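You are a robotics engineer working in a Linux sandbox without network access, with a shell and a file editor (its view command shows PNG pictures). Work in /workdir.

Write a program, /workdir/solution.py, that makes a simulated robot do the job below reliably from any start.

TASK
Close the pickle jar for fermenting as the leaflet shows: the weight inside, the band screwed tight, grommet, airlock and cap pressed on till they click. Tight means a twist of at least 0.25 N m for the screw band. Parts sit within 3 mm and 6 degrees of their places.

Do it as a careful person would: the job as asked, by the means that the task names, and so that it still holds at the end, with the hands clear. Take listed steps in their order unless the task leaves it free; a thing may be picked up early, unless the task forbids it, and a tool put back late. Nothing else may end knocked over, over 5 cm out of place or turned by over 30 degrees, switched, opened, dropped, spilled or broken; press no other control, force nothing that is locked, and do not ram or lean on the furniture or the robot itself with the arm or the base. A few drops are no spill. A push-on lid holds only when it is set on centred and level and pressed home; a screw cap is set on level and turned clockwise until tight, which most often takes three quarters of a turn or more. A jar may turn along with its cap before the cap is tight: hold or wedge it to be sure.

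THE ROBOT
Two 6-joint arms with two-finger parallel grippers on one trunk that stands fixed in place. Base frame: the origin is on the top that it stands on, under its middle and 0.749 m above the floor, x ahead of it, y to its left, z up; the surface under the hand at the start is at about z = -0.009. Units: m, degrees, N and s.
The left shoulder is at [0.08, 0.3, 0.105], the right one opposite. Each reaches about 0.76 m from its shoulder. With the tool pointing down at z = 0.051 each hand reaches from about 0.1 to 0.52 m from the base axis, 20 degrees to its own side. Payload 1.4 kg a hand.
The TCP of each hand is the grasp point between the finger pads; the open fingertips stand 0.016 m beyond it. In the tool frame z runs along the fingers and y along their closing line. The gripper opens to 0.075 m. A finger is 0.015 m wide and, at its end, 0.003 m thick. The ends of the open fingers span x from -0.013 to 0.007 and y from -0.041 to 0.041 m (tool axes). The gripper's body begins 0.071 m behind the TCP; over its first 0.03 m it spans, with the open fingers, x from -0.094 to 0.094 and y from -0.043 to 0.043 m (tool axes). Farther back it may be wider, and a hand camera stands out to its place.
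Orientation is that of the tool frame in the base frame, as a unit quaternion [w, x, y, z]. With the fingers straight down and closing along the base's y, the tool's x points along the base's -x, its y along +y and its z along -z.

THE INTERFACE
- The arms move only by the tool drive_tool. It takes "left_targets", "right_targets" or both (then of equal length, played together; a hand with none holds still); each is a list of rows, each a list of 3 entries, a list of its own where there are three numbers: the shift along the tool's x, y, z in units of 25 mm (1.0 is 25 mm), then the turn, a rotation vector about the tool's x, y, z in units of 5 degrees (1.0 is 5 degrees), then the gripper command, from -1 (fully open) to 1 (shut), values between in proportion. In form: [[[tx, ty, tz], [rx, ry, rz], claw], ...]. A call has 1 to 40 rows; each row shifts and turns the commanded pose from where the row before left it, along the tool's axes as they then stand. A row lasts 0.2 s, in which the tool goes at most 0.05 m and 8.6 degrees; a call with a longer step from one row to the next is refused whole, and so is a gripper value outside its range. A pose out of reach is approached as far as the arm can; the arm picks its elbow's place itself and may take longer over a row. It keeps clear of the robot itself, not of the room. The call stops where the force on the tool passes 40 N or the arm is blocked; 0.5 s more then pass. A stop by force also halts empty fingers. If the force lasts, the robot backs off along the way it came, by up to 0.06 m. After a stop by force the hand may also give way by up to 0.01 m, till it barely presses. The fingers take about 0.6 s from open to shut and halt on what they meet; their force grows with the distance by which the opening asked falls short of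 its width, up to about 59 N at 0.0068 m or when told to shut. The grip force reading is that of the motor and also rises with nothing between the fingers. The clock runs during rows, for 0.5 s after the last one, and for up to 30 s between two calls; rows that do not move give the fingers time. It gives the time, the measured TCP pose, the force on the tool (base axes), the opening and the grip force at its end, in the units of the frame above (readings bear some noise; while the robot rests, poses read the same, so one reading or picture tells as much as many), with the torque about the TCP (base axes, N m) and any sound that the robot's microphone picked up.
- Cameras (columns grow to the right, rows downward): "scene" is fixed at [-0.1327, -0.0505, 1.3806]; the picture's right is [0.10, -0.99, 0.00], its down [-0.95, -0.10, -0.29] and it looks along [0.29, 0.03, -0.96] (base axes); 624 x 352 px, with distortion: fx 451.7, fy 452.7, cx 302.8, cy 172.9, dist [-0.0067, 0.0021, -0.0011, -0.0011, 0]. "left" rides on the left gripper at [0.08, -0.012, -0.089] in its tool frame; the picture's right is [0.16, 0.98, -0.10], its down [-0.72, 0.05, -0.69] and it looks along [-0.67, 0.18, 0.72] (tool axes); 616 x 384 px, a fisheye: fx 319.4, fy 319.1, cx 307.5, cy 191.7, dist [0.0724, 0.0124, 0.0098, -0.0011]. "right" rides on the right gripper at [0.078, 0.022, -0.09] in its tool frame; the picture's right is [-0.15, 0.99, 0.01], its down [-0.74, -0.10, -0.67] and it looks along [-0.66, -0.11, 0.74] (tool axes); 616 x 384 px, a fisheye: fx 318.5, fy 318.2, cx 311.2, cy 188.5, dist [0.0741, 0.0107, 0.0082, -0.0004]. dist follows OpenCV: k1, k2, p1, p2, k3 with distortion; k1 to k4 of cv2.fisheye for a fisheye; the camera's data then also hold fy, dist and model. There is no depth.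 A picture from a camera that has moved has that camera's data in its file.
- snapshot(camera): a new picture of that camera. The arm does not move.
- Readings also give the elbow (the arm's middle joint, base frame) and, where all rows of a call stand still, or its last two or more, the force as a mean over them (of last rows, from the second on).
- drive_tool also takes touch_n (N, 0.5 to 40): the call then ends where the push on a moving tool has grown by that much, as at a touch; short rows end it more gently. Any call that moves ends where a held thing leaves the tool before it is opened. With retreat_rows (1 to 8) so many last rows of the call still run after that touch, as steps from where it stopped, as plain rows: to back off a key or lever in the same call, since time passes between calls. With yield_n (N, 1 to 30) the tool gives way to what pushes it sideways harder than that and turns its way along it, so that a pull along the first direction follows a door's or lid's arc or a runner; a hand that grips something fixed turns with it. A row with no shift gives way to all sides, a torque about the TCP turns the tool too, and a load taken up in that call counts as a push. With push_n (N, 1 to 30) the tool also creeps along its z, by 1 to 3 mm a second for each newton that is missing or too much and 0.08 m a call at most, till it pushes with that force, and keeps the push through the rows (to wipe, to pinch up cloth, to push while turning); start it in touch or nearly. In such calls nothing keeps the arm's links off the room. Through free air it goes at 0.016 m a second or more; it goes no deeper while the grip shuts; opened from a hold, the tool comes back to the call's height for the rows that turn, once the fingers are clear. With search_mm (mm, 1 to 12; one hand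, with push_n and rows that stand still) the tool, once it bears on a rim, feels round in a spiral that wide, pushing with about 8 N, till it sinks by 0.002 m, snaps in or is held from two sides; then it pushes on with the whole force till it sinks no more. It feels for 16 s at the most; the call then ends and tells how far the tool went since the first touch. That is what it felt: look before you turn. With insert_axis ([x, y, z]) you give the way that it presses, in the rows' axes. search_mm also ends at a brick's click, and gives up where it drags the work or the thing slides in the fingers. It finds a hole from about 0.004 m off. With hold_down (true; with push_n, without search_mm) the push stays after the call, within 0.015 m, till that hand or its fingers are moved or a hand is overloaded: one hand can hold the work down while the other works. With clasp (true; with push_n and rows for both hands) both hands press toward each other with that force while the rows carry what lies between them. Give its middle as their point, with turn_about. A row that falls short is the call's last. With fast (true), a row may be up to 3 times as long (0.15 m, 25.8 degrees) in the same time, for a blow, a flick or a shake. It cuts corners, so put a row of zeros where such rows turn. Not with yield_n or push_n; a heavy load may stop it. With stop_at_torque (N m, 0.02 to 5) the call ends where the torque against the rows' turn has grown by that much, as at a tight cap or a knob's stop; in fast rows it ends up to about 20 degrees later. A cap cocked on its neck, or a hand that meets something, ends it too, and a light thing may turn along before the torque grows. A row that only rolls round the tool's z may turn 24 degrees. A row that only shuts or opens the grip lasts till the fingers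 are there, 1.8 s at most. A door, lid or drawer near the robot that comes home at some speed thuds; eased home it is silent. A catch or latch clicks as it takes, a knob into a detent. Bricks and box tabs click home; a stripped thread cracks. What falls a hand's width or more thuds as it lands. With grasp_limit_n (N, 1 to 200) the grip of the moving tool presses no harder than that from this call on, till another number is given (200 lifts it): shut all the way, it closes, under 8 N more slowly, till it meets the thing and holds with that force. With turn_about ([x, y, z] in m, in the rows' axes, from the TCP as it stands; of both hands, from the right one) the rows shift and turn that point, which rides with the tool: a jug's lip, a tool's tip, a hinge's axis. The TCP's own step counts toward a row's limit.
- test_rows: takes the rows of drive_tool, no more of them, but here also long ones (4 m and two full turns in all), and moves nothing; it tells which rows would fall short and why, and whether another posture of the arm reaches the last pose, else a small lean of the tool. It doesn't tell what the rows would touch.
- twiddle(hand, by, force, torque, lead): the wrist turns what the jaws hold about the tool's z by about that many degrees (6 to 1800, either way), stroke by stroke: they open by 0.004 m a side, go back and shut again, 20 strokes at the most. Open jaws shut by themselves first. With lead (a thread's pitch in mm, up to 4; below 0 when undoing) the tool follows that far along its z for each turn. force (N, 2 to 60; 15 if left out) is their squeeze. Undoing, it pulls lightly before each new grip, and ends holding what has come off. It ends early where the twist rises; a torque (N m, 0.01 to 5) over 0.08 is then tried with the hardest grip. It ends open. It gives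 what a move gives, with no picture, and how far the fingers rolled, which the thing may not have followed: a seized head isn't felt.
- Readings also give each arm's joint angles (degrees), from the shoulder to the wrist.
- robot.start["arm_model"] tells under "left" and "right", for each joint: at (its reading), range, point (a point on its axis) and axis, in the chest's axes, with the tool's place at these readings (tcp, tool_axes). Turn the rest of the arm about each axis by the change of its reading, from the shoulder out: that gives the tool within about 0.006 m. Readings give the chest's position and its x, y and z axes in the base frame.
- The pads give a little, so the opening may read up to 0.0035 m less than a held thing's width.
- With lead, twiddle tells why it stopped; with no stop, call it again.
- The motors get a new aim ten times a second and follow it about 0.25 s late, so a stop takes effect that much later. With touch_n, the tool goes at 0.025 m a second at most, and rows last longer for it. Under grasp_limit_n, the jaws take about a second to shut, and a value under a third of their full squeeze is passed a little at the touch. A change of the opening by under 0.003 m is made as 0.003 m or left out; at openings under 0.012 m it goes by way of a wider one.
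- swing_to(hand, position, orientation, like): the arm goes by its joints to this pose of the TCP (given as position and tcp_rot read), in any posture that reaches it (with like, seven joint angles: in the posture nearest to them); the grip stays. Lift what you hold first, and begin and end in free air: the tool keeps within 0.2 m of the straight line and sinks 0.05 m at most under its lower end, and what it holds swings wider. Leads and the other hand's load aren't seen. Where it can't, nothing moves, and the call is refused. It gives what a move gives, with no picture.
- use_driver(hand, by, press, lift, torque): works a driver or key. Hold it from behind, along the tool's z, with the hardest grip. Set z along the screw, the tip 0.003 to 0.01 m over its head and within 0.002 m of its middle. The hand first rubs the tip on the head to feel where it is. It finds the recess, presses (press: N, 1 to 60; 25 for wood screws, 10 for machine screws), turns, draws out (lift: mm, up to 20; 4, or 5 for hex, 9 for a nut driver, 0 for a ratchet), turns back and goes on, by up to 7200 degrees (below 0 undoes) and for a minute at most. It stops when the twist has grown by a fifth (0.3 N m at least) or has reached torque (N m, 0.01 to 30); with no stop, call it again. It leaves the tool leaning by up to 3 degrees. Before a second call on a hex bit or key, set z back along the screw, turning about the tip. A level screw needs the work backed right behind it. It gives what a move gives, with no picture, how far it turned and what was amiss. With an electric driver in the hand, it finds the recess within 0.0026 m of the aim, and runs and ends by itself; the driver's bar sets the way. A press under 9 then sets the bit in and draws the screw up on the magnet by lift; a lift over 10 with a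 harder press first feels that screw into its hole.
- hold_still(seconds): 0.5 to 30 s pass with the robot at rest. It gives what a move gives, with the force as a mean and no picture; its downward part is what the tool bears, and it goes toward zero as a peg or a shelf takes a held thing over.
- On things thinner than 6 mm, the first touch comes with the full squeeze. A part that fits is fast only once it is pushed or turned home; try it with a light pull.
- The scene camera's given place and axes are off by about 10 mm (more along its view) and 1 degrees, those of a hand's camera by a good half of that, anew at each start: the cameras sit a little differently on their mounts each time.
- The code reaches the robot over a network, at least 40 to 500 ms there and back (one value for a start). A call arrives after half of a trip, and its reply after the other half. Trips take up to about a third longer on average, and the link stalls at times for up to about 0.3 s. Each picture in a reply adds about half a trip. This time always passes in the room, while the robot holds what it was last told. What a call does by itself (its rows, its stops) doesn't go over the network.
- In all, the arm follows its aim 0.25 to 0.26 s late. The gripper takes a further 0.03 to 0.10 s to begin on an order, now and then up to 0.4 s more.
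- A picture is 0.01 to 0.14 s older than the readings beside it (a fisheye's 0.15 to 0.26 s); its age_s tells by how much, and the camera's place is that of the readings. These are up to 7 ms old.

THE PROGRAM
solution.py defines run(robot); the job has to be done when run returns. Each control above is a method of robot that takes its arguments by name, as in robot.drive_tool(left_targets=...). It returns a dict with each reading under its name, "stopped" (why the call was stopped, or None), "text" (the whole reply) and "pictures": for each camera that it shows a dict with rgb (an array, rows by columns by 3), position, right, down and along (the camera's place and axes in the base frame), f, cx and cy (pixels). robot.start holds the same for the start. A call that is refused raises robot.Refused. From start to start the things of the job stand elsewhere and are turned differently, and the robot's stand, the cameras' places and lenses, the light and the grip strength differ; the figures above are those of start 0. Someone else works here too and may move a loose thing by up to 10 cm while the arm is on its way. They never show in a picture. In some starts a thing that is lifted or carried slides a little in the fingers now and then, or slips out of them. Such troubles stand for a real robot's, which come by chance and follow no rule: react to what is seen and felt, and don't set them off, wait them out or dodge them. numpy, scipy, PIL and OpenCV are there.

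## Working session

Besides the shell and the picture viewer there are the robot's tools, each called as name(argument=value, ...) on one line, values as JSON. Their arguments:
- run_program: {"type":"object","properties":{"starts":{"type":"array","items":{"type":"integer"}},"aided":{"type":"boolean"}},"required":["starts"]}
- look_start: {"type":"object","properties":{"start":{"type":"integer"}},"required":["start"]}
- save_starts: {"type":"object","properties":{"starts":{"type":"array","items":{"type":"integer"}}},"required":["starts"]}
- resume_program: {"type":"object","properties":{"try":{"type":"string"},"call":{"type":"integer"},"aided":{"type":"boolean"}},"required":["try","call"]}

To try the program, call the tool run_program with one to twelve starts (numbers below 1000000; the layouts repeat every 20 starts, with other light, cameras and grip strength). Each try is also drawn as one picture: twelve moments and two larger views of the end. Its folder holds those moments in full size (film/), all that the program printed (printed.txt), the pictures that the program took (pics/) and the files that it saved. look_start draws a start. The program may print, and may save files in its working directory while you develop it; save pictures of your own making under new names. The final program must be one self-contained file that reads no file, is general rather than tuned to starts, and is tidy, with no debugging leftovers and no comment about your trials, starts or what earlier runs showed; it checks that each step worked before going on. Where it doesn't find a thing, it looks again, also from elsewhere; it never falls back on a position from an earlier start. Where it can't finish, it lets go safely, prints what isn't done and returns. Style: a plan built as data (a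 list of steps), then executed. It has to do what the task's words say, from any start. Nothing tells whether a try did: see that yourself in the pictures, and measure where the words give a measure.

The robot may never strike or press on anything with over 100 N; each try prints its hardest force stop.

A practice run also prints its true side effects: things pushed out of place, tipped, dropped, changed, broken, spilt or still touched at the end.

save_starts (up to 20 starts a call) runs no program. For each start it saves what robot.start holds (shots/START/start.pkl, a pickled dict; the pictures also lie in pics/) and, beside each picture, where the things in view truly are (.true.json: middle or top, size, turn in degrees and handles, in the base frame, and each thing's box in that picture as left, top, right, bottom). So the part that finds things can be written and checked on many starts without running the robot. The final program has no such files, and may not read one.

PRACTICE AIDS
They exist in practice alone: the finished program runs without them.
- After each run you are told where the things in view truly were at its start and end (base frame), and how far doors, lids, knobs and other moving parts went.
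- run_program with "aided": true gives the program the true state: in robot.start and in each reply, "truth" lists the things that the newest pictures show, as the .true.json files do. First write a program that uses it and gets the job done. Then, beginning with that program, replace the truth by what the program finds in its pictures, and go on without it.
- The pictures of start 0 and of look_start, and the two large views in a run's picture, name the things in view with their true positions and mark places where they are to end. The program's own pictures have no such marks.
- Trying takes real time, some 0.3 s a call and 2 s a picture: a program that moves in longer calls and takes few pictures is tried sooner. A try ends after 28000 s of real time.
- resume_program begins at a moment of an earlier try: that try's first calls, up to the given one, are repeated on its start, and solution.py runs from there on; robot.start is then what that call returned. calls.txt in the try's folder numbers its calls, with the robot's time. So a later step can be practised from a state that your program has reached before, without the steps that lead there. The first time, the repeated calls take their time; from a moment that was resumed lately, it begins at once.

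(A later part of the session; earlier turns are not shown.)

```bash
cd /workdir && cat src/s5_arm.py src/s6_cell.py
```

```text
# ---------------------------------------------------------------- moving an arm

class Setback(Exception):
    """An attempt went wrong in a way that another attempt may put right."""


def stepped(a, b, count):
    return [a + (b - a) * (i + 1) / count for i in range(count)]


class Arm:
    """One arm. The poses that it is given are true ones; its model turns them into commands."""
    WRIST_GIVE = np.array([0, 0, 0, 0.1, 0.1, 0])  # radians for each newton metre

    def __init__(self, robot, side):
        self.robot, self.side, self.sign = robot, side, 1 if side == 'left' else -1
        self.note(robot.start)
        linkage = Linkage(robot.start['arm_model'][side], np.array(robot.start['chest position']))
        self.model = ArmModel(linkage, self.reading, View(robot.start['pictures'][side]), self.width)
        self.aim, self.trim, self.adrift, self.opening = self.reading, np.zeros(6), True, FULL_OPENING
        self.load = self.hold = None
        self.sounds = ''

    def note(self, reply):
        axes = Rotation.from_quat(np.roll(reply[f'{self.side}_tcp_rot'], -1)).as_matrix()
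        self.reading = Pose(np.array(reply[f'{self.side}_position']), axes)
        self.force = np.array(reply.get(f'{self.side}_mean force', reply[f'{self.side}_force']))
        self.moment = np.array(reply[f'{self.side}_moment'])
        self.width = reply[f'{self.side}_gripper_width']

    @property
    def joints(self):
        return self.model.linkage.joints(self.reading.place, self.reading.axes)

    @property
    def tool(self):
        return self.model.true(self.reading)

    @property
    def held(self):
        """Where the part in the hand is."""
        return self.tool.carrying(self.hold)

    def slack(self, pose):
        return self.model.linkage.slack(self.model.joints(pose))

    def bearing_to(self, point):
        return bearing(point - self.model.linkage.base)

    def look(self):
        return self.model.view(self.robot.snapshot(camera=self.side)['pictures'][self.side], self.width)

    def spheres(self, joints, opening):
        """Middles and radii of spheres that cover the hand, its load and the arm, in that order."""
        hand = [(*point, 0.029) for point in grid([-0.072, -0.040, -0.005], spread(0.072, 0.036), [-0.09])]
        hand += [(*self.model.mount.place, 0.026), (0.03, 0, -0.13, 0.02), (-0.044, 0, -0.125, 0.04)]
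        for near, far in zip(FINGER_SECTIONS, FINGER_SECTIONS[1:]):
            for front, _, _, back in stepped(far, near, 4):
                radius = back[1] / 2
                hand += [(x, side * (opening / 2 + radius), front[2] - 1.5 * MM, radius)
                         for side in (1, -1) for x in np.linspace(front[0] + radius, back[0] - radius, 3)]
        if self.load:
            hand += [(*point, 0) for point in self.hold.to_world(self.load.shape.hull[::2])]
        hand, tool, chain = np.array(hand), self.model.pose(joints), self.model.skeleton(joints)
        shares = np.array([3, 2.5, 2, 1.8, 1.6, 1.4, 1.2, 1, 0.8, 0.6, 0.4])
        links = np.maximum(0, 1 - abs(shares[:, None] - np.arange(4))) @ chain
        middles = tool.place[..., None, :] + hand[:, :3] @ np.swapaxes(tool.axes, -1, -2)
        return np.concatenate([middles, links], -2), np.r_[hand[:, 3], [0.045] * len(shares)]

    def own_room(self, joints, middles, radii):
        """The least gap between the hand's spheres and the arm's own base and upper arm."""
        middles, radii = middles[:, radii < 0.045], radii[radii < 0.045]
        chain = self.model.skeleton(joints)[:, :, None]
        gaps = []
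        for a, b, radius in ((self.model.linkage.base, chain[:, 0], 0.06), (chain[:, 0], chain[:, 1], 0.05)):
            share = np.clip(dot(middles - a, b - a) / dot(b - a, b - a), 0, 1)
            gaps.append(norm(middles - a - along(share, b - a)) - radius - radii)
        return np.min(gaps, (0, 2))

    def within_reach(self, pose):
        """A pose, pitched up about the foot of the load as far as the arm needs in order to reach it."""
        centre = pose.to_world(self.hold.place) if self.load else pose.place
        pitched = pose.turned(about(heading(self.model.joints(pose)[0] - np.pi / 2), np.arange(60) * DEG), centre)
        return pitched[np.argmax(self.slack(pitched) > DEG)]

    def posture(self, degrees):
        return np.radians(degrees) * [self.sign, 1, 1, 1, self.sign, self.sign]

    def raised(self, joints, height, reach):
        """A posture like the given one, with the tool at least that high and at most that far out."""
        tool = self.model.pose(joints)
        out = (tool.place - self.model.linkage.base) * FLAT
        shift = max(0, height - tool.place[2]) * UP - max(0, norm(out) - reach) * heading(joints[0])
        tool = self.within_reach(tool.shifted(shift))
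        return self.model.joints(tool) if shift.any() and self.slack(tool) > 0 else joints

    def path(self, postures):
        """Joint angles, one set for each row, that lead through the postures."""
        rows = []
        for a, b in zip(postures, postures[1:]):
            places, axes = self.model.linkage.pose(np.array([a] + stepped(a, b, 10)))
            turns = norm(turn_vector(np.swapaxes(axes[:-1], 1, 2) @ axes[1:]))
            count = 10 * max(norm(np.diff(places, axis=0)).max() / 0.025, turns.max() / (7 * DEG))
            rows += stepped(a, b, int(count + 0.99))
        return np.array(rows or postures[-1:])

    def drive(self, aims, **options):
        """Commands a series of poses as they are read. Returns why it stopped early, if it did."""
        claw = 1 - 2 * min(self.opening / FULL_OPENING, 1)
        for first in range(0, len(aims), 40):
            chunk = aims[first:first + 40]
            steps = [after.seen_from(before) for before, after in zip([self.aim] + chunk, chunk)]
            rows = [[(step.place / 0.025).tolist(), (turn_vector(step.axes) / (5 * DEG)).tolist(), claw]
                    for step in steps]
            try:
                reply = self.robot.drive_tool(**{f'{self.side}_targets': rows}, **options)
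            except self.robot.Refused as refusal:
                raise Setback(f'a move was refused: {refusal}') from refusal
            self.note(reply)
            self.aim = chunk[-1]
            self.sounds += str(reply.get('heard') or '')
            stop = reply['stopped'] or next((key for key in reply if 'out of reach' in key), None)
            if stop:
                self.aim, self.trim, self.adrift = self.reading, np.zeros(6), True
                if 'left the tool' in stop:
                    raise Setback('a part slipped out of the fingers')
                return stop
        return None

    def command(self, target, push=0.0):
        """The aim for a true pose, allowing for how the wrist gives under a downward push."""
        joints = self.model.joints(target)
        levers = (self.model.pose(joints + 1e-4 * np.eye(6)).place - self.model.pose(joints).place)[:, 2] / 1e-4
        joints = np.clip(joints + self.trim - push * levers * self.WRIST_GIVE, *self.model.linkage.limits.T)
        return Pose(*self.model.linkage.pose(joints))

    def line_to(self, aim, pace):
        step = aim.seen_from(self.aim)
        whole = np.r_[step.place, turn_vector(step.axes)]
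        count = 1 + int(max(norm(whole[:3]) / pace, norm(whole[3:]) / (5 * DEG)))
        return [self.aim.carrying(Pose(way[:3], turn(way[3:]))) for way in stepped(0, whole, count)]

    def move(self, target, pace=0.012, push=0.0, **options):
        """Goes straight to a pose, by at most pace in each row."""
        target = self.within_reach(target)
        if self.slack(target) < -2 * DEG:
            raise Setback('a pose is out of reach')
        aims = self.line_to(self.command(target, push), pace)
        return self.drive(aims + aims[-1:] * 2, **options)

    def settle(self, target, tolerance=0.6 * MM, pace=0.012):
        """Goes to a pose in free air and takes out what the soft joints fall short by."""
        target = self.within_reach(target)
        for _ in range(4):
            if self.move(target, pace) or norm(self.tool.place - target.place) > 0.015:
                raise Setback('the hand met something on its way')
            miss = self.tool.seen_from(target)
            if norm(miss.place) < tolerance and norm(turn_vector(miss.axes)) < 1.5 * DEG:
                return
            self.trim += 0.8 * (self.model.joints(target) - self.joints)

    def follow(self, path):
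        """Goes along a path of joint angles through free air."""
        if self.adrift:
            self.aim, self.adrift = self.reading, False
            quaternion = np.roll(Rotation.from_matrix(self.aim.axes).as_quat(), 1)
            with suppress(self.robot.Refused):
                self.robot.swing_to(hand=self.side, position=self.aim.place.tolist(), orientation=quaternion.tolist())
        self.trim = np.zeros(6)
        aims = Pose(*self.model.linkage.pose(path))
        if self.drive(self.line_to(aims[0], 0.04) + [aims[i] for i in [*range(1, len(path)), -1, -1]]):
            raise Setback('the arm was stopped on its way')

    def set_fingers(self, opening, force=None):
        self.opening = opening
        self.drive([self.aim] * 2, **({'grasp_limit_n': force} if force else {}))


# ---------------------------------------------------------------- planning and looking

# Joint angles of the left arm in degrees; the right arm mirrors them.
PARKED = (45, 114, -78, -1, 0, 0)
SURVEY = [(28, 106, -85, 0, -42, -83), (-15, 106, -85, 0, -42, -83), (-15, 110, -87, -7, 0, 0),
          (-52, 112, -88, -2, 0, 0), (-62, 106, -85, 0, 42, 83)]
FINGERTIP = np.array([-1, 0, 17.5]) * MM
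YAWS = np.arange(-180, 180, 7.5) * DEG


def upright(place):
    return Pose(place, np.eye(3))


class Workcell:
    """Both arms and the scene camera, with the moves and looks that every skill is made of."""

    def __init__(self, robot):
        self.robot, self.scene_camera, self.world = robot, FixedCamera(), None
        self.arms = [Arm(robot, 'left'), Arm(robot, 'right')]

    def other(self, arm):
        return self.arms[arm is self.arms[0]]

    def look(self, arm=None):
        """A view from an arm's camera, or from the scene camera."""
        view = arm.look() if arm else View(self.robot.snapshot(camera='scene')['pictures']['scene'], self.scene_camera)
        view.arms = [body for each in self.arms
                     for body in each.model.bodies(each.joints, each.width)[:2 if each is arm else None]]
        return view

    def room(self, arm, joints, opening=None, ignore=(), graze=0.0, berth=0.01):
        """The least gap that an arm leaves at each of several postures."""
        middles, radii = arm.spheres(joints, max(arm.width, arm.opening) if opening is None else opening)
        other = self.other(arm)
        others, other_radii = other.spheres(other.joints, other.width)
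        between = [((cdist(points, others) - other_radii).min(1) - radii).min() - berth for points in middles]
        return np.min([self.world.room(middles, radii, ignore, graze),
                       arm.own_room(joints, middles, radii), between], 0)

    def route(self, arm, goal):
        """The lowest path of joint angles to a goal that keeps clear of everything, or None."""
        ends = np.array([arm.joints, goal])
        if not self.world:
            return arm.path(ends)
        wanted, best, best_room = min(0.015, self.room(arm, ends).min() - MM), None, -np.inf
        lowest = arm.model.pose(ends).place[:, 2].min()
        for height, reach in [(-1, 1), *product(np.arange(lowest + 0.02, 0.37, 0.025), (1, 0.26, 0.2))]:
            raised = [arm.raised(joints, height, 1) for joints in ends]
            drawn_in = [arm.raised(joints, height, reach) for joints in ends]
            path = arm.path([ends[0], raised[0], *drawn_in, raised[1], ends[1]])
            room = self.room(arm, path).min()
            if room > wanted:
                return path
            if room > best_room:
                best, best_room = path, room
        return best if best_room > min(3 * MM, wanted - 2 * MM) else None

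    def travel(self, arm, goal):
        path = self.route(arm, goal)
        if self.world and (path is None or self.room(arm, goal[None]) < self.room(arm, goal[None], berth=-1).clip(max=0.02)):
            self.park(self.other(arm))
            path = self.route(arm, goal)
        if path is None:
            raise Setback('there is no free way for the arm')
        arm.follow(path)

    def park(self, arm):
        goal = arm.posture(PARKED)
        if abs(goal - arm.joints).max() > 5 * DEG:
            path = self.route(arm, goal)
            if path is None:
                raise Setback('there is no free way to park the arm')
            arm.follow(path)

    def best_posture(self, arm, tools, costs, rate):
        """The index and the cost of the best of an array of tool poses; rate gives more costs for those in reach."""
        joints = arm.model.joints(tools)
        slack = arm.model.linkage.slack(joints)
        costs = costs + abs(joints[:, 4]) + 0.7 * abs(joints[:, 5]) + 3 * np.maximum(0, 8 * DEG - slack)
        usable = np.flatnonzero((slack > 2 * DEG) & np.isfinite(costs))
        if not len(usable):
            return 0, np.inf
        costs = costs[usable] + rate(tools[usable], joints[usable])
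        return usable[costs.argmin()], costs.min()

    def watch(self, arm, point, beside=None):
        """Aims an empty hand's camera at a point between its open fingers, across the view of the other hand."""
        yaws, pitches, distances = grid(YAWS[::2], np.arange(-5, 40, 8) * DEG, np.arange(0.19, 0.36, 0.03)).T
        axes, eye = hand_axes(yaws, pitches), arm.model.mount.place
        rays = apply(axes, unit(0.03 * UP - eye))
        tools = Pose(point - along(distances, rays) - apply(axes, eye), axes)
        other = self.other(arm)
        costs = 20 * distances
        if beside:
            costs += 4 * dot(rays, unit(point - other.model.camera_on(other.tool).place)) ** 2
        others, radii = other.spheres(other.joints, other.width)

        def rate(poses, joints):
            lines = point + along(np.arange(0.04, 0.18, 0.02)[:, None], unit(poses.place + apply(poses.axes, eye) - point))
            hidden = (cdist(lines.reshape(-1, 3), others) - radii).reshape(len(lines), len(joints), -1).min((0, 2))
            hidden = np.minimum(hidden, self.world.room(np.swapaxes(lines[1:], 0, 1), 0))
            cramped = self.room(arm, joints, FULL_OPENING, berth=0.025) < 0.012
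            return np.where(cramped, np.inf, 150 * np.maximum(0, 0.02 - hidden) + 0.2 * abs(joints - arm.joints).sum(1))

        index, cost = self.best_posture(arm, tools, costs, rate)
        if np.isfinite(cost):
            arm.opening = FULL_OPENING
            self.travel(arm, arm.model.joints(tools[index]))
        return np.isfinite(cost)

    def survey(self):
        """Looks over the table from many places, calibrates the arms and finds the parts."""
        for arm in self.arms:
            arm.opening = 0.0
            arm.follow(arm.path([arm.joints, arm.raised(arm.joints, 0.2, 1), arm.raised(arm.joints, 0.27, 0.22),
                                 arm.posture(PARKED)]))
        views = [self.look()]
        for arm in self.arms:
            for posture in SURVEY:
                self.travel(arm, arm.posture(posture))
                views.append(self.look(arm))
            self.park(arm)
        self.world = World(views)
        for part in PARTS:
            self.world.note(part, self.world.search(views, part))

    def find(self, part):
        """Looks for a part, first from where the cameras are and then from elsewhere."""
        self.world.poses.pop(part, None)
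        views = [self.look(arm) for arm in (None, *self.arms)]
        if self.world.note(part, self.world.search(views, part), 1.5):
            return
        for arm in self.arms:
            if not arm.load:
                arm.opening = 0.0
                for posture in SURVEY:
                    with suppress(Setback):
                        self.travel(arm, arm.posture(posture))
                        views.append(self.look(arm))
                self.park(arm)
                if self.world.note(part, self.world.search(views, part), 1.5):
                    return
        if not self.world.note(part, self.world.search(views, part)):
            raise Setback(f'the {part.name} is nowhere to be seen')

    # ------------------------------------------------------------ taking and setting down

    def choose_grip(self, arm, part, pitch_costs, near=0.0):
        """The best tool pose for taking a part, and its cost. Pitches count from the part's axis."""
        pose, grip = self.world.poses[part], part.grip
        yaws, choice = grid(YAWS, range(len(pitch_costs))).T
        pitches, costs = np.reshape(pitch_costs, (-1, 2))[choice.astype(int)].T
        axes = hand_axes(yaws, pitches)
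        tools = Pose(pose.place, frame(pose.axis)).carrying(
            Pose(grip.tip * UP - apply(axes, FINGERTIP + arm.sign * grip.offset * LEFT), axes))

        def rate(poses, joints):
            backed = arm.model.joints(poses.shifted(-0.025 * poses.axis))
            room = np.minimum(*(self.room(arm, each, grip.opening, [part], 3 * MM) for each in (joints, backed)))
            return np.where(room < MM, np.inf, 300 * np.maximum(0, 0.012 - room) + near * abs(joints - arm.joints).sum(1))

        index, cost = self.best_posture(arm, tools, costs, rate)
        return cost + 4 * abs(norm((pose.place - arm.model.linkage.base) * FLAT) - 0.3), tools[index]

    def take(self, part, pitch_costs):
        """Picks a part up with the arm that is best placed for it, and returns that arm."""
        world, grip = self.world, part.grip
        offers = {arm: self.choose_grip(arm, part, pitch_costs(arm)) for arm in self.arms if not arm.load}
        arm = min(offers, key=lambda each: offers[each][0])
        cost, tool = offers[arm]
        self.park(self.other(arm))
        for _ in range(3):
            if not np.isfinite(cost):
                return None
            arm.opening = grip.opening
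            self.travel(arm, arm.model.joints(arm.within_reach(tool.shifted(-0.045 * tool.axis))))
            pose = world.poses.pop(part)
            guesses = world.ways_to_rest(part, pose.at(part.shape.middle)) + [pose]
            if not world.note(part, world.match([self.look(arm)], part, guesses, 0.014, 0.7)):
                raise Setback(f'the {part.name} is not where it was')
            planned, (cost, tool) = tool, self.choose_grip(arm, part, pitch_costs(arm), near=2)
            if np.isfinite(cost) and norm(turn_vector(tool.seen_from(planned).axes)) < 20 * DEG:
                break
        else:
            raise Setback(f'the pictures do not agree on how the {part.name} lies')
        arm.settle(tool.shifted(-0.008 * tool.axis), 1.5 * MM)
        if grip.tip < 6 * MM and angle_between(world.poses[part].axis, UP) < 5 * DEG:
            ground = self.lower(arm, tool.shifted(-grip.tip * UP), 4, 5 * MM)
            if abs(ground) > 5 * MM:
                raise Setback(f'the fingers did not come down beside the {part.name}')
            tool = tool.shifted(ground * UP)
        arm.settle(tool, MM, pace=4 * MM)
        hold = world.poses.pop(part).seen_from(arm.tool)
        hold = Pose(hold.place, frame(hold.axis))
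        arm.set_fingers(0.0, grip.force)
        if not 0.5 * grip.width < arm.width < grip.width + 0.01:
            raise Setback(f'the fingers did not close on the {part.name}')
        arm.load, arm.hold = part, hold.shifted((arm.sign * grip.offset - hold.at(grip.tip)[1]) * LEFT)
        arm.move(tool.shifted(0.014 * UP), pace=5 * MM)
        if part is not JAR:
            arm.move(tool.shifted(0.03 * UP))
        self.check_hold(arm, self.look(arm), lengthwise=0.5 * MM, across=4 * MM)
        return arm

    def check_hold(self, arm, view, lengthwise=3 * MM, across=0.4 * MM):
        """Sees how the part sits between the fingers, given how far it may have slid along and across its axis."""
        part, tool, held = arm.load, arm.tool, arm.held
        swings = turn(grid(spread(12, 12) if part.grip.offset else [0], spread(16, 4), [0]) * DEG)
        guesses = [held] + [tool.carrying(arm.hold.turned(each, FINGERTIP)) for each in swings]
        tip = part.grip.tip
        seen = sight(view, part.shape, guesses, 6 * MM, part.grip.play, tip)
        if seen.support > part.proof:
            place = blend([(seen.at(tip), seen.doubt[:3, :3]), (held.at(tip), scatter(held.axis, lengthwise, across))])
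            arm.hold = seen.shifted(place - seen.at(tip)).seen_from(tool)

    def lower(self, arm, target, force, beyond):
        """Goes down to a pose, or a little beyond it, till a force or a click ends that. Returns the height left."""
        height, push, friction, arm.sounds = (arm.tool.place - target.place)[2], 0.0, None, ''
        while push < force and 'snap' not in arm.sounds and (arm.tool.place - target.place)[2] > -beyond:
            height -= 2 * MM if friction is None or height < 0.012 or push > 3 else 4 * MM
            aim = target.shifted(height * UP)
            if arm.move(aim, push=push):
                break
            friction = arm.force[2] if friction is None else friction
            push = max(0.0, arm.force[2] - friction)
            if push < 3:
                arm.trim += 0.6 * (arm.model.joints(arm.tool.shifted((aim.place - arm.tool.place) * FLAT)) - arm.joints)
        return (arm.tool.place - target.place)[2]

    def let_go(self, arm, target):
        """Eases off any push, opens the fingers and draws the hand back. Notes where the part was left."""
        part, rest = arm.load, target.shifted((arm.tool.place - target.place) * UP)
        self.world.poses[part] = arm.held
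        arm.move(rest)
        arm.load = None
        arm.set_fingers(part.grip.width + 0.009)
        arm.move(rest.shifted(0.016 * UP), pace=6 * MM)
        arm.move(rest.shifted(0.016 * UP - 0.03 * rest.axis))

    def holding_at(self, arm, pose):
        """The tool pose, facing away from the arm's base, that holds its load at a pose."""
        tool = Pose(pose.place, frame(pose.axis)).carrying(upright(np.zeros(3)).seen_from(arm.hold))
        yaw = arm.bearing_to(pose.place) + np.pi / 2 - bearing(tool.axes[:, 1])
        return tool.turned(about(pose.axis, yaw), pose.place)

    def free_spot(self, part, stay=0.0):
        """A level place, clear of other things, that both arms reach well; None if the part's own is nearly as good."""
        world = self.world
        spots = grid(np.arange(0.17, 0.42, 0.01), spread(0.2, 0.01), [0])
        if stay:
            spots = np.vstack([spots, world.poses[part].place * FLAT])
        spots[:, 2] = world.ground(spots)
        room = world.room(spots[:, None] + along([0.005, 0.03, 0.1], UP), part.shape.radius, [part], 1)
        costs = (np.max([norm(spots - arm.model.linkage.base) for arm in self.arms], 0)
                 + 0.8 * np.maximum(0, 0.05 - room) + (room < 0.015)
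                 + (abs(world.beyond_board(spots)) < part.shape.radius + 6 * MM))
        costs[-1] -= stay
        return None if stay and costs.argmin() == len(spots) - 1 else spots[costs.argmin()]

    def set_down(self, arm, spot):
        target = self.holding_at(arm, upright(spot))
        self.travel(arm, arm.model.joints(arm.within_reach(target.shifted(0.014 * UP))))
        arm.settle(target.shifted(8 * MM * UP), 2 * MM)
        self.lower(arm, target, 10 if arm.load is JAR else 5, 8 * MM)
        self.let_go(arm, target)
```

```bash
cd /workdir && cat src/s7_job.py dev/debug.py
```

```text
# ---------------------------------------------------------------- the skills of the job

class Job(Workcell):
    """The steps of closing the jar. Each one ends by checking its result, and raises a Setback if that is wrong."""

    def pitch_costs(self, arm, part, foot):
        """Pitches of the hand on a part, with their costs, given that its foot has to be held at a place."""
        pitches = np.arange(10, 42, 2) * DEG
        axes = hand_axes(arm.bearing_to(foot), pitches)
        slack = arm.slack(Pose(foot + part.grip.tip * UP - apply(axes, FINGERTIP), axes))
        return np.stack([pitches, np.where(slack > 6 * DEG, 8 * pitches, np.inf)], 1)

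    def fetch(self, part, foot):
        """Gets a part into a hand, in a grip in which its foot can be brought to a place."""
        arm = next((arm for arm in self.arms if arm.load is part), None)
        if arm:
            return arm
        if part not in self.world.poses:
            self.find(part)
        arm = self.take(part, lambda each: self.pitch_costs(each, part, foot))
        if not arm:
            raise Setback(f'there is no way to grip the {part.name}')
        return arm

    def station_jar(self, step):
        """Stands the jar level and clear of other things, where both arms can work on it."""
        if JAR not in self.world.poses:
            self.find(JAR)
        level = angle_between(self.world.poses[JAR].axis, UP) < 4 * DEG
        spot = self.free_spot(JAR, stay=0.03 * level)
        if spot is not None:
            self.set_down(self.fetch(JAR, spot + 0.03 * UP), spot)
        self.place_jar(self.world.poses[JAR].at(JAR.shape.middle))

    def place_jar(self, point):
        """Notes that the jar stands on the ground under a point."""
        self.world.poses[JAR] = upright(point * FLAT + self.world.ground(point) * UP)

    def sight_seat(self, arm, watcher, reach):
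        """Where a hand's camera shows the jar's top to be, as measured from the held part, and how sure that is."""
        part, shape, jar = arm.load, self.world.seat_shape(), self.world.poses[JAR]
        view = self.look(watcher).without(*hand_bodies(arm.tool, arm.width))
        if watcher is arm:
            self.check_hold(arm, view)
        seat = sight(view.without(arm.held.to_world(part.shape.hull)), shape, [jar], reach, 0.3 * DEG, shape.height)
        top = seat.at(shape.height)
        if seat.support < JAR.proof:
            return []
        if watcher is arm:
            return [(top, seat.doubt[:3, :3] + scatter(unit(top - view.eye), 1.5 * MM))]
        held = sight(view, part.shape, [arm.held.shifted(top - jar.at(shape.height))], 5 * MM, 2 * part.grip.play, 0.0)
        return [(top + arm.held.place - held.place, (seat.doubt + held.doubt)[:3, :3])] * int(held.support > part.proof)

    def over_seat(self, arm, height):
        return self.holding_at(arm, upright(self.world.poses[JAR].at(arm.load.seat + height)))

    def present(self, step):
        """Fetches a step's part and holds it level and centred just over its seat. Returns the arm."""
        part, world = step.part, self.world
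        if JAR not in world.poses:
            self.find(JAR)
        arm = self.fetch(part, world.poses[JAR].at(part.seat + step.entry + 6 * MM))
        self.travel(arm, arm.model.joints(arm.within_reach(self.over_seat(arm, step.entry + 0.025))))
        sightings = self.sight_seat(arm, arm, 0.015)
        if not sightings:
            del world.poses[JAR]
            raise Setback('the jar is not where it was')
        self.place_jar(blend(sightings))
        sightings = [(world.poses[JAR].at(world.seat_shape().height), scatter(UP, 1.5 * MM, 2 * MM))]
        arm.move(self.over_seat(arm, step.entry + 0.012))
        watched = self.watch(self.other(arm), world.poses[JAR].at(part.seat + step.entry), beside=arm)
        for _ in range(3):
            arm.settle(self.over_seat(arm, step.entry + 7 * MM), MM)
            for watcher in [arm, self.other(arm)][:1 + watched]:
                sightings += self.sight_seat(arm, watcher, 7 * MM)
            self.place_jar(blend(sightings))
            if norm((arm.held.place - world.poses[JAR].place) * FLAT) < 1.5 * MM:
                break
        return arm

    def inspect(self, part):
        """Checks by both hands' cameras that a part sits in its place on the jar."""
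        world, jar = self.world, self.world.poses[JAR]
        layer, below = Turned.stacked([(part.shape, part.seat)]), world.seat_shape()
        sections = layer.sections + below.sections
        layer, below = (Turned(sections, shape.rims, shape.walls) for shape in (layer, below))
        gaps, tilts = [], []
        for arm in sorted(self.arms, key=lambda each: norm(each.tool.place - jar.at(layer.height))):
            if self.watch(arm, jar.at(layer.height)):
                view = self.look(arm)
                seen = sight(view, layer, [jar], 6 * MM, 3 * DEG, layer.middle)
                seat = fit([view], below, upright(seen.at(layer.middle) - layer.middle * UP), 2 * MM, 0.4 * DEG, pivot=layer.middle)
                if seen.support > part.proof:
                    gaps.append((seen.at(layer.middle) - seat.at(layer.middle), (seen.doubt + seat.doubt)[:3, :3]))
                    tilts.append((np.cross(UP, seen.axis), seen.doubt[3:, 3:]))
        if not gaps or norm(blend(gaps)) > 3 * MM or norm(blend(tilts)) > 5 * DEG:
            raise Setback(f'the {part.name} does not sit in its place')
        world.poses.pop(part, None)
        world.fitted.append(part)

    def seek(self, arm, step):
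        """Lowers the held part, and where it bears on a rim tries again a little to the side.

        Yields the pose that was aimed for whenever the part seems to be in.
        """
        centred, heights = self.over_seat(arm, step.release), {}
        rim, taps = step.entry - step.release, list(TAPS)
        for _ in TAPS:
            tap = taps.pop(0)
            target = centred.shifted(about(UP, arm.bearing_to(centred.place)) @ [*tap, 0] * MM)
            clear = max(heights.values(), default=rim + MM) + 3 * MM
            if heights:
                arm.move(arm.tool.shifted((target.place - arm.tool.place + clear) * UP))
            arm.settle(target.shifted(clear * UP), 0.5 * MM)
            heights[tap] = height = self.lower(arm, target, 5, MM)
            if 'snap' in arm.sounds or height < max(rim, *heights.values()) - 2.5 * MM:
                yield target
            elif height > min(heights.values()) + 2.5 * MM:
                taps.insert(0, min(heights, key=heights.get))
        raise Setback(f'the {step.part.name} does not go in')

    def lay_in(self, step):
        arm = self.present(step)
        self.let_go(arm, next(self.seek(arm, step)))
        self.inspect(step.part)

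    def press_in(self, step):
        arm = self.present(step)
        for target in islice(self.seek(arm, step), 2):
            if 'snap' not in arm.sounds:
                arm.set_fingers(0.0, 60)
                self.lower(arm, target, 30, 8 * MM)
            if 'snap' in arm.sounds:
                self.let_go(arm, target)
                return self.inspect(step.part)
        raise Setback(f'the {step.part.name} did not click')

    def screw_on(self, step):
        arm = self.present(step)
        target = next(self.seek(arm, step))
        self.park(self.other(arm))
        band, turned = arm.held, 0.0
        pitch = angle_between(arm.tool.axis, -UP)
        for stroke in range(16):
            centre = band.place + BAND.grip.tip * UP
            yaws = spread(50, 5) * DEG
            axes = hand_axes(arm.bearing_to(centre) + yaws, pitch)
            tools = Pose(centre - apply(axes, FINGERTIP), axes)
            fine = (arm.slack(tools) > 3 * DEG) & (self.room(arm, arm.model.joints(tools), FULL_OPENING, [JAR]) > 5 * MM)
            yaws, tools = yaws[fine], tools[fine]
            if stroke:
                arm.drive([arm.command(tools[i]) for i in range(len(yaws))])
                arm.settle(tools[-1], MM)
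                arm.set_fingers(0.0, 200)
                target = tools[-1]
            angle = yaws[-1] * bool(stroke) - yaws[0]
            stop = self.twist(arm, target, centre, angle, 22 if stroke else 8)
            arm.load = None
            arm.set_fingers(FULL_OPENING)
            before, band = band, sight(self.look(arm), BAND.shape, [upright(band.place)], 6 * MM, 2 * DEG, 0.02)
            turned += angle
            if stop:
                break
        arm.move(arm.tool.shifted(0.03 * UP))
        self.place_jar(band.place)
        self.inspect(BAND)

    def twist(self, arm, start, centre, angle, push):
        """Presses the held band down and turns it clockwise. Tells whether it came tight."""
        depth = 0.0
        while arm.force[2] < push and depth < 0.025:
            depth += np.clip((push + 2 - arm.force[2]) / 3000, MM, 6 * MM)
            arm.move(start.shifted(-depth * UP), push=min(push, 2000 * depth))
        turns = stepped(0, angle, int(angle / (3 * DEG)) + 1)
        aims = [arm.command(start.turned(about(UP, -each), centre).shifted(-(depth + THREAD_LEAD * each) * UP), push)
                for each in turns]
        stop = arm.drive(aims + aims[-1:], stop_at_torque=0.35)
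        arm.move(arm.tool)
        return stop

    def recover(self):
        """Draws both hands back from whatever they were doing."""
        for arm in self.arms:
            if arm.load and arm.width < 0.4 * arm.load.grip.width:
                arm.load = None
            with suppress(Setback):
                if not arm.load and arm.opening < arm.width - 2 * MM:
                    arm.set_fingers(arm.width + 0.012)
                if self.room(arm, arm.joints[None]) < 0.01:
                    arm.move(arm.tool.shifted(0.035 * UP))


THREAD_LEAD = 3.8 * MM / (2 * np.pi)
ATTEMPTS = 3
TAPS = [(0, 0), (1, 0), (-1, 0), (0, 1), (0, -1), (2, 0), (-2, 0), (1, 1), (-1, -1), (1, -1), (-1, 1)]


@dataclass(frozen=True)
class Step:
    """entry and release are heights over the part's seat: where it clears what it goes into, and where it is let go."""
    words: str
    skill: object
    part: Part
    entry: float = 0.0
    release: float = 0.0


PLAN = [
    Step('stand the jar where both hands reach it', Job.station_jar, JAR),
    Step('lay the weight into the jar', Job.lay_in, WEIGHT, entry=0.026),
    Step('lay the sealing ring on the rim', Job.lay_in, RING, entry=0.005, release=0.001),
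    Step('lay the lid on the ring', Job.lay_in, LID, entry=0.006, release=0.001),
    Step('screw the band tight', Job.screw_on, BAND, entry=0.018, release=0.007),
    Step('press the grommet into the lid', Job.press_in, GROMMET, entry=0.006),
    Step('press the airlock into the grommet', Job.press_in, AIRLOCK, entry=0.013),
    Step('put the float into the airlock', Job.lay_in, FLOAT, entry=0.035, release=0.017),
    Step('press the cap on the airlock', Job.press_in, CAP, entry=0.009),
]


def carry_out(job, step):
    for _ in range(ATTEMPTS):
        try:
            step.skill(job, step)
            return True
        except Setback as setback:
            print(f'Setback: {setback}.')
            job.recover()
    return False


def run(robot):
    job = Job(robot)
    job.survey()
    for number, step in enumerate(PLAN):
        if not carry_out(job, step):
            print('Not done:', '; '.join(each.words for each in PLAN[number:]))
            break
    for arm in job.arms:
        with suppress(Setback):
            job.park(arm)


# ================= development instrumentation
import pickle as _pk, traceback as _tb, time as _tm, sys as _sys
_N = {'jar': 'pickle jar'}
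class _D: log = []; rec = []; truth = {}; n = 0; crops = []; depth = 0; job = None; t = 0; last = {}
def _L(*a): _D.log.append(f'{_D.n:4d} ' + ' ' * _D.depth + ' '.join(str(x) for x in a))
def _f(v, k=1e3, d=1): return '(' + ' '.join(f'{x * k:.{d}f}' for x in np.ravel(v)) + ')'
def _rel(part):
    if part is None: return ""
    t, j = _D.truth.get(_N.get(part.name, part.name)), _D.truth.get('pickle jar')
    if not t or not j: return ''
    if part is JAR or norm(np.array(t['centre'][:2]) - j['centre'][:2]) > .04: return f"T{_f(t['centre'], d=0)} t{t['tilt']}"
    return f"T{_f(np.r_[np.array(t['centre'][:2]) - j['centre'][:2], t['centre'][2] - t['size'][2] / 2 - j['foot_top_z'][0] - part.seat], d=0)} t{t['tilt']}" + (f" y{t['yaw']:.0f}/{j['yaw']:.0f}" if part is BAND else '') + (f" JT{j['tilt']}" if j['tilt'] else '')
class _Robot:
    def __init__(self, r):
        self.r, self.start, self.Refused = r, r.start, r.Refused; self.keep('start', {}, r.start)
    def keep(self, name, kw, res):
        _D.truth.update({t['name']: t for t in res.get('truth', [])}); _D.t = res.get('time_s', _D.t); _D.last = res
        _D.rec.append((name, kw, {k: ({c: {a: b for a, b in p.items() if a != 'rgb'} for c, p in v.items()} if k == 'pictures' else v) for k, v in res.items() if k != 'text'}))
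    def __getattr__(self, name):
        def call(**kw):
            _D.n += 1
            if _D.n > _MAXCALLS: raise KeyboardInterrupt('call budget')
            try: res = getattr(self.r, name)(**kw)
            except self.Refused as e: _L('REFUSED', name, e); _D.rec.append((name, kw, str(e))); raise
            self.keep(name, kw, res)
            extra = {k: v for k, v in res.items() if not (k.startswith(('left_', 'right_', 'chest')) or 'allow' in k or 'so far' in k or k in ('text', 'truth', 'pictures', 'time_s', 'taken')) and v}
            if extra: _L('!', name, extra)
            return {k: v for k, v in res.items() if k != 'truth'}
        return call
def _crop(view, shape, pose, label, size=220):
    P = shape.edges(view, pose)[0]
    if not len(P): return
    U = view.project(P); u = (U.max(0) + U.min(0)) / 2; k = size / (np.ptp(U, axis=0).max() + 24)
    M = np.array([[-k, 0, size / 2 + k * u[0]], [0, -k, size / 2 + k * u[1]]])
    im = cv2.warpAffine(view.image, M, (size, size), flags=cv2.INTER_CUBIC)
    im = (255 * (im / max(np.percentile(im, 99.5), 1)).clip(0, 1) ** 0.7).astype(np.uint8)
    for p, c in zip(U @ M[:, :2].T + M[:, 2], sample(view.clear, U)):
        if c > .5: cv2.circle(im, tuple((p * 16).astype(int)), 6, (0, 0, 255), -1, cv2.LINE_AA, 4)
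    for col, w in (((0, 0, 0), 3), ((0, 255, 0), 1)): cv2.putText(im, f'{_D.n} {label} {pose.support:.2f}', (2, 12), 0, .42, col, w)
    _D.crops.append((_D.n, label, cv2.imencode('.jpg', im[..., ::-1])[1]))
def _safe(f, *a, **k):
    try: return f(*a, **k)
    except Exception as e: return f'DEBUG ERROR {e!r}'
def _wrap(owner, name, before=None, after=None):
    ns = globals()
    if not (name in ns if owner is None else hasattr(owner, name)): return
    f = ns[name] if owner is None else getattr(owner, name)
    def g(*a, **k):
        if before: _L(_safe(before, *a, **k))
        _D.depth += bool(before); caller = _sys._getframe(1).f_code.co_name
        try: r = f(*a, **k)
        finally: _D.depth -= bool(before)
        _D.caller = caller
        if after:
            m = _safe(after, r, *a, **k)
            if m: _L(m)
        return r
    if owner is None: ns[name] = g
    else: setattr(owner, name, g)
def _tilt(p): return f'{angle_between(p.axis, UP) / DEG:.1f}'
def _drive(r, a, aims, **k):
    part = a.load or getattr(_D, 'part', None); mine = ''
    w = _D.job.world
    if a.load and w and JAR in w.poses and a.load is not JAR and norm((a.held.place - w.poses[JAR].place) * FLAT) < .04:
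        mine = f'me{_f(a.held.at(part.shape.middle) - w.poses[JAR].at(part.seat + part.shape.middle))} t{_tilt(a.held)}'
    return f"{a.side[0]} n{len(aims)} {_f(a.tool.place, d=0)} e{_f(a.reading.place - a.aim.place)} F{_f(a.force, 1, 0)} Mz{a.moment[2]:.2f} w{a.width * 1e3:.1f} {mine} {_rel(part) if part else ''}"
_wrap(Arm, 'drive', None, _drive)
def _sight(r, view, shape, guesses, reach, tilt, pivot):
    side = [a.side[0] for a in _D.job.arms if a.model is view.source]
    _crop(view, shape, r, f'{_D.caller[:9]} {side[0] if side else "s"}')
    return f'sight {_D.caller} {side} r{shape.radius * 1e3:.0f} s{r.support:.2f} d{_f(r.at(pivot) - guesses[0].at(pivot))} ax{_f(r.axis[:2], 1 / DEG)} sd{_f(np.sqrt(np.diag(r.doubt)[:3]))}'
_wrap(None, 'sight', None, _sight)
def _match(r, w, views, part, *a):
    if len(views) == 1: _crop(views[0], w.shape(part), r, 'match')
_wrap(World, 'match', None, _match)
_wrap(World, 'note', None, lambda r, w, part, pose, *a: f'note {part.name} {r} s{pose.support:.2f} {_f(pose.at(part.shape.middle), d=0)} t{_tilt(pose)} {_rel(part)}')
_wrap(Job, 'choose_grip', None, lambda r, j, arm, part, *a, **k: f'grip {arm.side} cost {r[0]:.1f} q{_f(arm.model.joints(r[1]), 1 / DEG, 0)} pitch {angle_between(r[1].axis, -j.world.poses[part].axis) / DEG:.0f}')
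_wrap(Job, 'sight_seat', None, lambda r, j, arm, w, *a: f'SEAT {arm.load.name} {"own" if w is arm else "side"} ' + (f'mid{_f(arm.held.at(arm.load.shape.middle) - r[0][0] - (arm.load.seat + arm.load.shape.middle - j.world.seat_shape().height) * UP)}' if r else 'none') + f' t{_tilt(arm.held)} {_rel(arm.load)}')
_wrap(Job, 'check_hold', None, lambda r, j, arm, *a, **k: f'hold {arm.load.name} {_f(arm.hold.at(arm.load.grip.tip) - FINGERTIP)} ax{_f(arm.hold.axis[:2], 1 / DEG)}')
_wrap(Job, 'watch', None, lambda r, j, arm, point, **k: f'watch {arm.side} {r} q{_f(arm.joints, 1 / DEG, 0)} d{norm(arm.model.camera_on(arm.tool).place - point):.2f}')
_wrap(Job, 'lower', lambda j, arm, t, *a, **k: f'lower {a}', lambda r, j, arm, *a, **k: f'LOWERED {r * 1e3:.1f} {_rel(arm.load)}')
_wrap(None, 'blend', None, lambda r, e: f'blend {_f(r)} of ' + ' '.join(_f(v) for v, _ in e) if _D.caller == 'inspect' and norm(e[0][0]) > 0 else None)
for _n in ('take', 'find', 'let_go', 'set_down', 'present', 'twist', 'recover', 'hand_over', 'rearrange'): _wrap(Job, _n, lambda *a, _n=_n, **k: _n)
_wrap(Job, 'inspect', lambda j, p, *a: f'INSPECT {p.name} {_rel(p)}')
def _step(job, step): _D.part = step.part; return f'=== {step.words} t={_D.t}'
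_wrap(None, 'carry_out', _step)
_wrap(Job, 'survey', lambda j: setattr(_D, 'job', j) or 'survey')
def _P(p): return p and (p.place, p.axes)
def _look(r, j, arm=None):
    w = j.world
    _D.looks.append(dict(n=_D.n, side=arm.side if arm else 'scene', cam=(r.eye, r.axes), caller=_D.caller, truth=dict(_D.truth), pic=len(_D.looks) + 1,
        arms={a.side: dict(reading=_P(a.reading), width=a.width, load=a.load and a.load.name, hold=_P(a.hold), errors=a.model.errors, cast=a.model.cast, mount=_P(a.model.mount)) for a in j.arms},
        scene=(j.scene_camera.errors, j.scene_camera.cast),
        world=w and dict(board=_P(w.board), leaflet=_P(w.leaflet), poses={p.name: _P(x) for p, x in w.poses.items()}, fitted=[p.name for p in w.fitted])))
_D.looks = []
_wrap(Job, 'look', None, _look)
_print, _run = print, run
def print(*a): _L('PRINT', *a); _print(_D.n, *a)
_MAXCALLS = 1500
def run(robot):
    t0 = _tm.process_time()
    try: _run(_Robot(robot))
    except BaseException: _L(_tb.format_exc()[-600:]); _print(_tb.format_exc()[-300:])
    finally:
        _L('END', f't={_D.t} cpu={_tm.process_time() - t0:.0f}', *[f'{p.name.split()[-1][:4]}:{_rel(p)[1:]}' for p in PARTS])
        open('log.txt', 'w').write('\n'.join(_D.log)); _pk.dump(_D.rec, open('rec.pkl', 'wb')); _pk.dump(_D.looks, open('looks.pkl', 'wb')); _pk.dump(_D.crops, open('crops.pkl', 'wb'))
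```

```bash
cd /workdir && cat dev/common.py dev/ed.py dev/lg.py dev/lg.sh dev/cr.py dev/t_plan.py; ls runs; ls runs/016*
```

```text
import pickle,json,glob,sys,os,time
os.environ['OMP_NUM_THREADS']=os.environ['OPENBLAS_NUM_THREADS']='1'
for _f in sorted(glob.glob('/workdir/src/s[0-9]_*.py')): exec(compile(open(_f).read(),_f,'exec'))
from sheet import sheet
cv2.setNumThreads(1)
np.set_printoptions(linewidth=220,suppress=True,precision=2)
NAMES={'pickle jar':'jar','glass weight':'weight','sealing ring':'ring','vented lid':'lid','airlock float':'float','screw band':'band','grommet':'grommet','airlock':'airlock','airlock cap':'cap','pickling board':'board','pickling leaflet':'leaflet'}
def rd(r,h): return Pose(np.array(r[h+'_position']),Rotation.from_quat(np.roll(r[h+'_tcp_rot'],-1)).as_matrix())
def survey_log(s): return pickle.load(open(glob.glob(f'/workdir/runs/01[01]_start{s}/log.pkl')[0],'rb'))
def crop(view, P, size=310, marks=True, pad=24):
    U = view.project(P); u = (U.max(0) + U.min(0)) / 2; k = size / (np.ptp(U, axis=0).max() + pad)
    M = np.array([[-k, 0, size / 2 + k * u[0]], [0, -k, size / 2 + k * u[1]]])
    im = cv2.warpAffine(view.image, M, (size, size), flags=cv2.INTER_CUBIC)
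    im = (255 * (im / max(np.percentile(im, 99.5),1)).clip(0, 1) ** 0.7).astype(np.uint8)
    if marks:
        for p,c in zip(U @ M[:, :2].T + M[:, 2],sample(view.clear,U)): cv2.circle(im, tuple((p * 16).astype(int)), 8, (0, 0, 255) if c>.5 else (255,0,255), -1, cv2.LINE_AA, 4)
    return im
def overlay(view, P, im=None, col=(0,255,255)):
    im = view.image.clip(0,255).astype(np.uint8) if im is None else im
    for p in view.project(P):
        if abs(p).max()<2000: cv2.circle(im, tuple((p * 16).astype(int)), 10, col, -1, cv2.LINE_AA, 4)
    return im
def pmap(f,xs):
    import multiprocessing as mp
    with mp.get_context('fork').Pool(2) as p: return p.map(f,xs,1)
def load_survey(s):
    L=survey_log(s); st=L[0]; M={}
    for i,h in enumerate(('left','right')):
        K=Linkage(st['arm_model'][h],np.array(st['chest position']))
        M[h]=ArmModel(K,rd(st,h),View(st['pictures'][h]),st[h+'_gripper_width'])
    M['scene']=FixedCamera()
    V=[View(L[3]['pictures']['scene'],M['scene'])]
    for e in L[4:]:
        h=e['cam']; V.append(M[h].view(e['pictures'][h],e['read'][h+'_gripper_width']))
    for e in L[1:3]:
        h=e['cam']; V.append(M[h].view(e['pictures'][h],e['read'][h+'_gripper_width']))
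    for v,e in zip(V,L[3:]):
        v.arms=[x for h in('left','right') for x in M[h].bodies(M[h].linkage.joints(rd(e['read'],h).place,rd(e['read'],h).axes),e['read'][h+'_gripper_width'])[:2 if e['cam']==h else None]]
    T={}
    for e in L: T.update({NAMES[t['name']]:t for t in e['truth'] if t['name'] in NAMES})
    return M,V,T
def foot(t): return np.r_[t['centre'][:2],t['foot_top_z'][0]]
def calibrated(s):
    M,V,T=load_survey(s); E,b=pickle.load(open('/workdir/dev/cal.pkl','rb'))[s]; b=Pose(*b)
    for h in M: M[h].errors=E[h]
    for v in V: v.place()
    tb=T['board']; G=b.carrying(Pose(np.zeros(3),np.eye(3)).seen_from(Pose(foot(tb)+.015*UP,about(UP,tb['yaw']*DEG))))
    return M,V,T,b,G
def run_views(path,s):
    M,V,T,b,G=calibrated(s); out=[]
    for e in pickle.load(open(f'/workdir/runs/{path}_start{s}/log.pkl','rb')):
        T=dict(T); T.update({NAMES[t['name']]:t for t in e.get('truth',[]) if t['name'] in NAMES})
        h=e.get('cam')
        if h in('left','right') and e['read']:
            v=M[h].view(e['pictures'][h],e['read'][h+'_gripper_width']); v.tag=e['tag']; v.T=T; v.side=h; v.w=e['read'][h+'_gripper_width']; out.append(v)
    return M,out,b,G
class Fake:
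    class Refused(Exception): pass
BY={p.name:p for p in PARTS}; BY['pickle jar']=JAR
def _p(x): return x and Pose(*x)
def rundir(run,s): return f'/workdir/runs/{run:03d}_start{s}'
class Replay:
    def __init__(self,run,s=None):
        self.dir=rundir(run,s) if s is not None else run; self.rec=pickle.load(open(self.dir+'/rec.pkl','rb')); self.looks=pickle.load(open(self.dir+'/looks.pkl','rb'))
        self.files=sorted((f for f in glob.glob(self.dir+'/pics/*.png') if not f.split('/')[-1].startswith('000_')),key=lambda f:int(f.split('/')[-1].split('_')[0]))
        r=Fake(); r.start=self.rec[0][2]
        for c,p in r.start['pictures'].items(): p['rgb']=cv2.imread(f'{self.dir}/pics/000_{c}.png')[...,::-1]
        self.job=Job(r); self.name=self.dir.split('/')[-1].replace('_start',':')
    def at(self,n):
        L=n if isinstance(n,dict) else next(l for l in self.looks if l['n']==n); J=self.job
        for a in J.arms:
            d=L['arms'][a.side]; a.reading=_p(d['reading']); a.width=a.opening=d['width']; a.load=BY.get(d['load']); a.hold=_p(d['hold']); a.model.errors=d['errors']; a.model.cast=d['cast']
        J.scene_camera.errors,J.scene_camera.cast=L['scene']
        w=L['world']
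        if w:
            W=J.world=World.__new__(World); W.board=_p(w['board']); W.leaflet=_p(w['leaflet']); W.table=W.board.place[2]-BOARD_SIZE[2]; W.poses={BY[k]:_p(v) for k,v in w['poses'].items()}; W.fitted=[BY[k] for k in w['fitted']]
        pic=dict(self.rec[L['n']][2]['pictures'][L['side']]); f=self.files[L['pic']-1]; assert L['side'] in f; pic['rgb']=cv2.imread(f)[...,::-1]
        arm={a.side:a for a in J.arms}.get(L['side'])
        v=arm.model.view(pic,arm.width) if arm else View(pic,J.scene_camera)
        v.arms=[b for e in J.arms for b in e.model.bodies(e.joints,e.width)[:2 if e is arm else None]]
        v.arm=arm; v.T={NAMES.get(k,k):t for k,t in L['truth'].items()}; v.L=L
        return v
def rundirs(*runs): return [d for r in runs for d in sorted(glob.glob(f'/workdir/runs/{r:03d}_start*')) if os.path.exists(d+'/looks.pkl')]
def sub(f,a,b,n=1):
    import glob
    f=glob.glob(f'/workdir/src/s{f}_*.py')[0] if isinstance(f,int) else f
    s=open(f).read(); assert s.count(a)==1 or (n==0 and a in s),(f,s.count(a),a); open(f,'w').write(s.replace(a,b))
def between(f,a,b,new):
    """replace from start of a up to start of b"""
    import glob
    f=glob.glob(f'/workdir/src/s{f}_*.py')[0] if isinstance(f,int) else f
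    s=open(f).read(); assert s.count(a)==1,(f,s.count(a),a); i=s.index(a); j=s.index(b,i+len(a)) if b else len(s); open(f,'w').write(s[:i]+new+s[j:])
import sys,re
L=open(sys.argv[1]).read().split('\n'); on=False; out=[]
for l in L:
    if l.startswith('=== pick'): on=any(k in l for k in sys.argv[2:])
    if not on: continue
    l=re.sub(r'\s+',' ',l).replace('[ ','[').replace(' ]',']')
    if '##' in l: out[-1]+=' |'+re.sub(r'jar \[.*?\]','jar',l[l.index(' rel'):])
    else: out.append(re.sub(r'^(left|right) go ','',re.sub(r'(err \[.*?\]) \[.*?\]',r'\1',re.sub(r' t [\d.]+','',l)))[:420])
print('\n'.join(out))
#!/bin/sh
# lg.sh run start from to [exclude-regex]
awk -v a=${3:-0} -v b=${4:-99999} '$1+0>=a && $1+0<=b || $1+0==0' /workdir/runs/$(printf %03d $1)_start$2/log.txt | grep -Ev "${5:-zzzz}" | sed 's/  */ /g' | cut -c1-170
import sys,pickle,cv2,glob,numpy as np
from sheet import sheet
# cr.py run:start:lo-hi[:label] ...
I=[]
for a in sys.argv[1:]:
    r,s,rg,*lab=a.split(':'); lo,hi=map(int,rg.split('-'))
    for n,l,j in pickle.load(open(glob.glob(f'/workdir/runs/{int(r):03d}_start{s}/crops.pkl')[0],'rb')):
        if lo<=n<=hi and (not lab or lab[0] in l): I.append(cv2.imdecode(j,1)[...,::-1])
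sheet(I,'/workdir/v/a.png',min(7,len(I))); print(len(I))
exec(open('common.py').read())
class Fake:
    class Refused(Exception): pass
def world(s):
    global calibrate,spot_board
    M,V,T,b,G=calibrated(s); calibrate=lambda v,x:b; spot_board=lambda v:0; V=V[:11]
    W=World(V)
    for p in PARTS: W.note(p,W.search(V,p))
    return [(x.place,x.axes) for x in [W.board,W.leaflet]+[W.poses[p] for p in PARTS]]
def job(s):
    r=Fake(); r.start=survey_log(s)[0]; J=Job(r); E=pickle.load(open('cal.pkl','rb'))[s][0]
    for a in J.arms: a.model.errors=E[a.side]; a.reading=Pose(*a.model.linkage.pose(a.posture(PARKED)))
    W=J.world=World.__new__(World); W.board,W.leaflet,*P=[Pose(*x) for x in pickle.load(open('worlds.pkl','rb'))[s]]; W.table=W.board.place[2]-.015; W.poses=dict(zip(PARTS,P)); W.fitted=[]
    return J
def one(s):
    J=job(s); W=J.world; t0=time.time()
    spot=J.free_spot(JAR,.03*(angle_between(W.poses[JAR].axis,UP)<.07)); out=f'{s} {(W.poses[JAR].place[:2]*100).round()}->{spot if spot is None else (spot[:2]*100).round()} '
    for st in PLAN:
        p=st.part
        if p is JAR and spot is None: continue
        ft=spot+.03*UP if p is JAR else W.poses[JAR].at(p.seat+st.entry+.006)
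        c,tool,a=min(((*J.choose_grip(a,p,J.pitch_costs(a,p,ft)),a) for a in J.arms),key=lambda x:x[0])
        if np.isfinite(c):
            q=a.model.joints(tool); ok=J.route(a,a.model.joints(a.within_reach(tool.shifted(-.045*tool.axis)))) is not None
            out+=f"{p.name.split()[-1][:2]}:{a.side[0]}{angle_between(tool.axis,-W.poses[p].axis)/DEG:.0f}"+(f'/r{q[5]/DEG:.0f}' if abs(q[5])>.5 else '')+('' if ok else '!ROUTE')+' '
        else: out+=f"{p.name.split()[-1][:2]}:NONE "
        if p is JAR: W.poses[JAR]=upright(spot)
        else: del W.poses[p]; W.fitted.append(p)
    print(out,'%.0fs'%(time.time()-t0),flush=True)
if __name__=='__main__':
    if not os.path.exists('worlds.pkl'): pickle.dump(pmap(world,range(20)),open('worlds.pkl','wb'))
    J=job(0); print(J.arms[0].reading.place)
    pmap(one,range(20))
003_start0
004_start0
004_start1
004_start10
004_start2
004_start3
004_start8
005_start1
005_start3
006_start1
006_start3
007_start1
007_start3
008_start3
009_start3
010_start0
010_start1
010_start10
010_start11
010_start2
010_start3
010_start4
010_start5
010_start6
010_start7
010_start8
010_start9
011_start12
011_start13
011_start14
011_start15
011_start16
011_start17
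011_start18
011_start19
012_start1
012_start19
013_start1
013_start14
013_start18
013_start19
014_start1
014_start14
014_start18
014_start19
015_start1
015_start14
015_start19
015_start3
016_start1
016_start14
016_start19
016_start3
runs/016_start1:
calls.txt
crops.pkl
film
film.png
log.txt
looks.pkl
pics
printed.txt
rec.pkl
solution.py

runs/016_start14:
calls.txt
crops.pkl
film
film.png
log.txt
looks.pkl
pics
printed.txt
rec.pkl
solution.py

runs/016_start19:
calls.txt
crops.pkl
film
film.png
log.txt
looks.pkl
pics
printed.txt
rec.pkl
solution.py

runs/016_start3:
calls.txt
crops.pkl
film
film.png
log.txt
looks.pkl
pics
printed.txt
rec.pkl
solution.py
```

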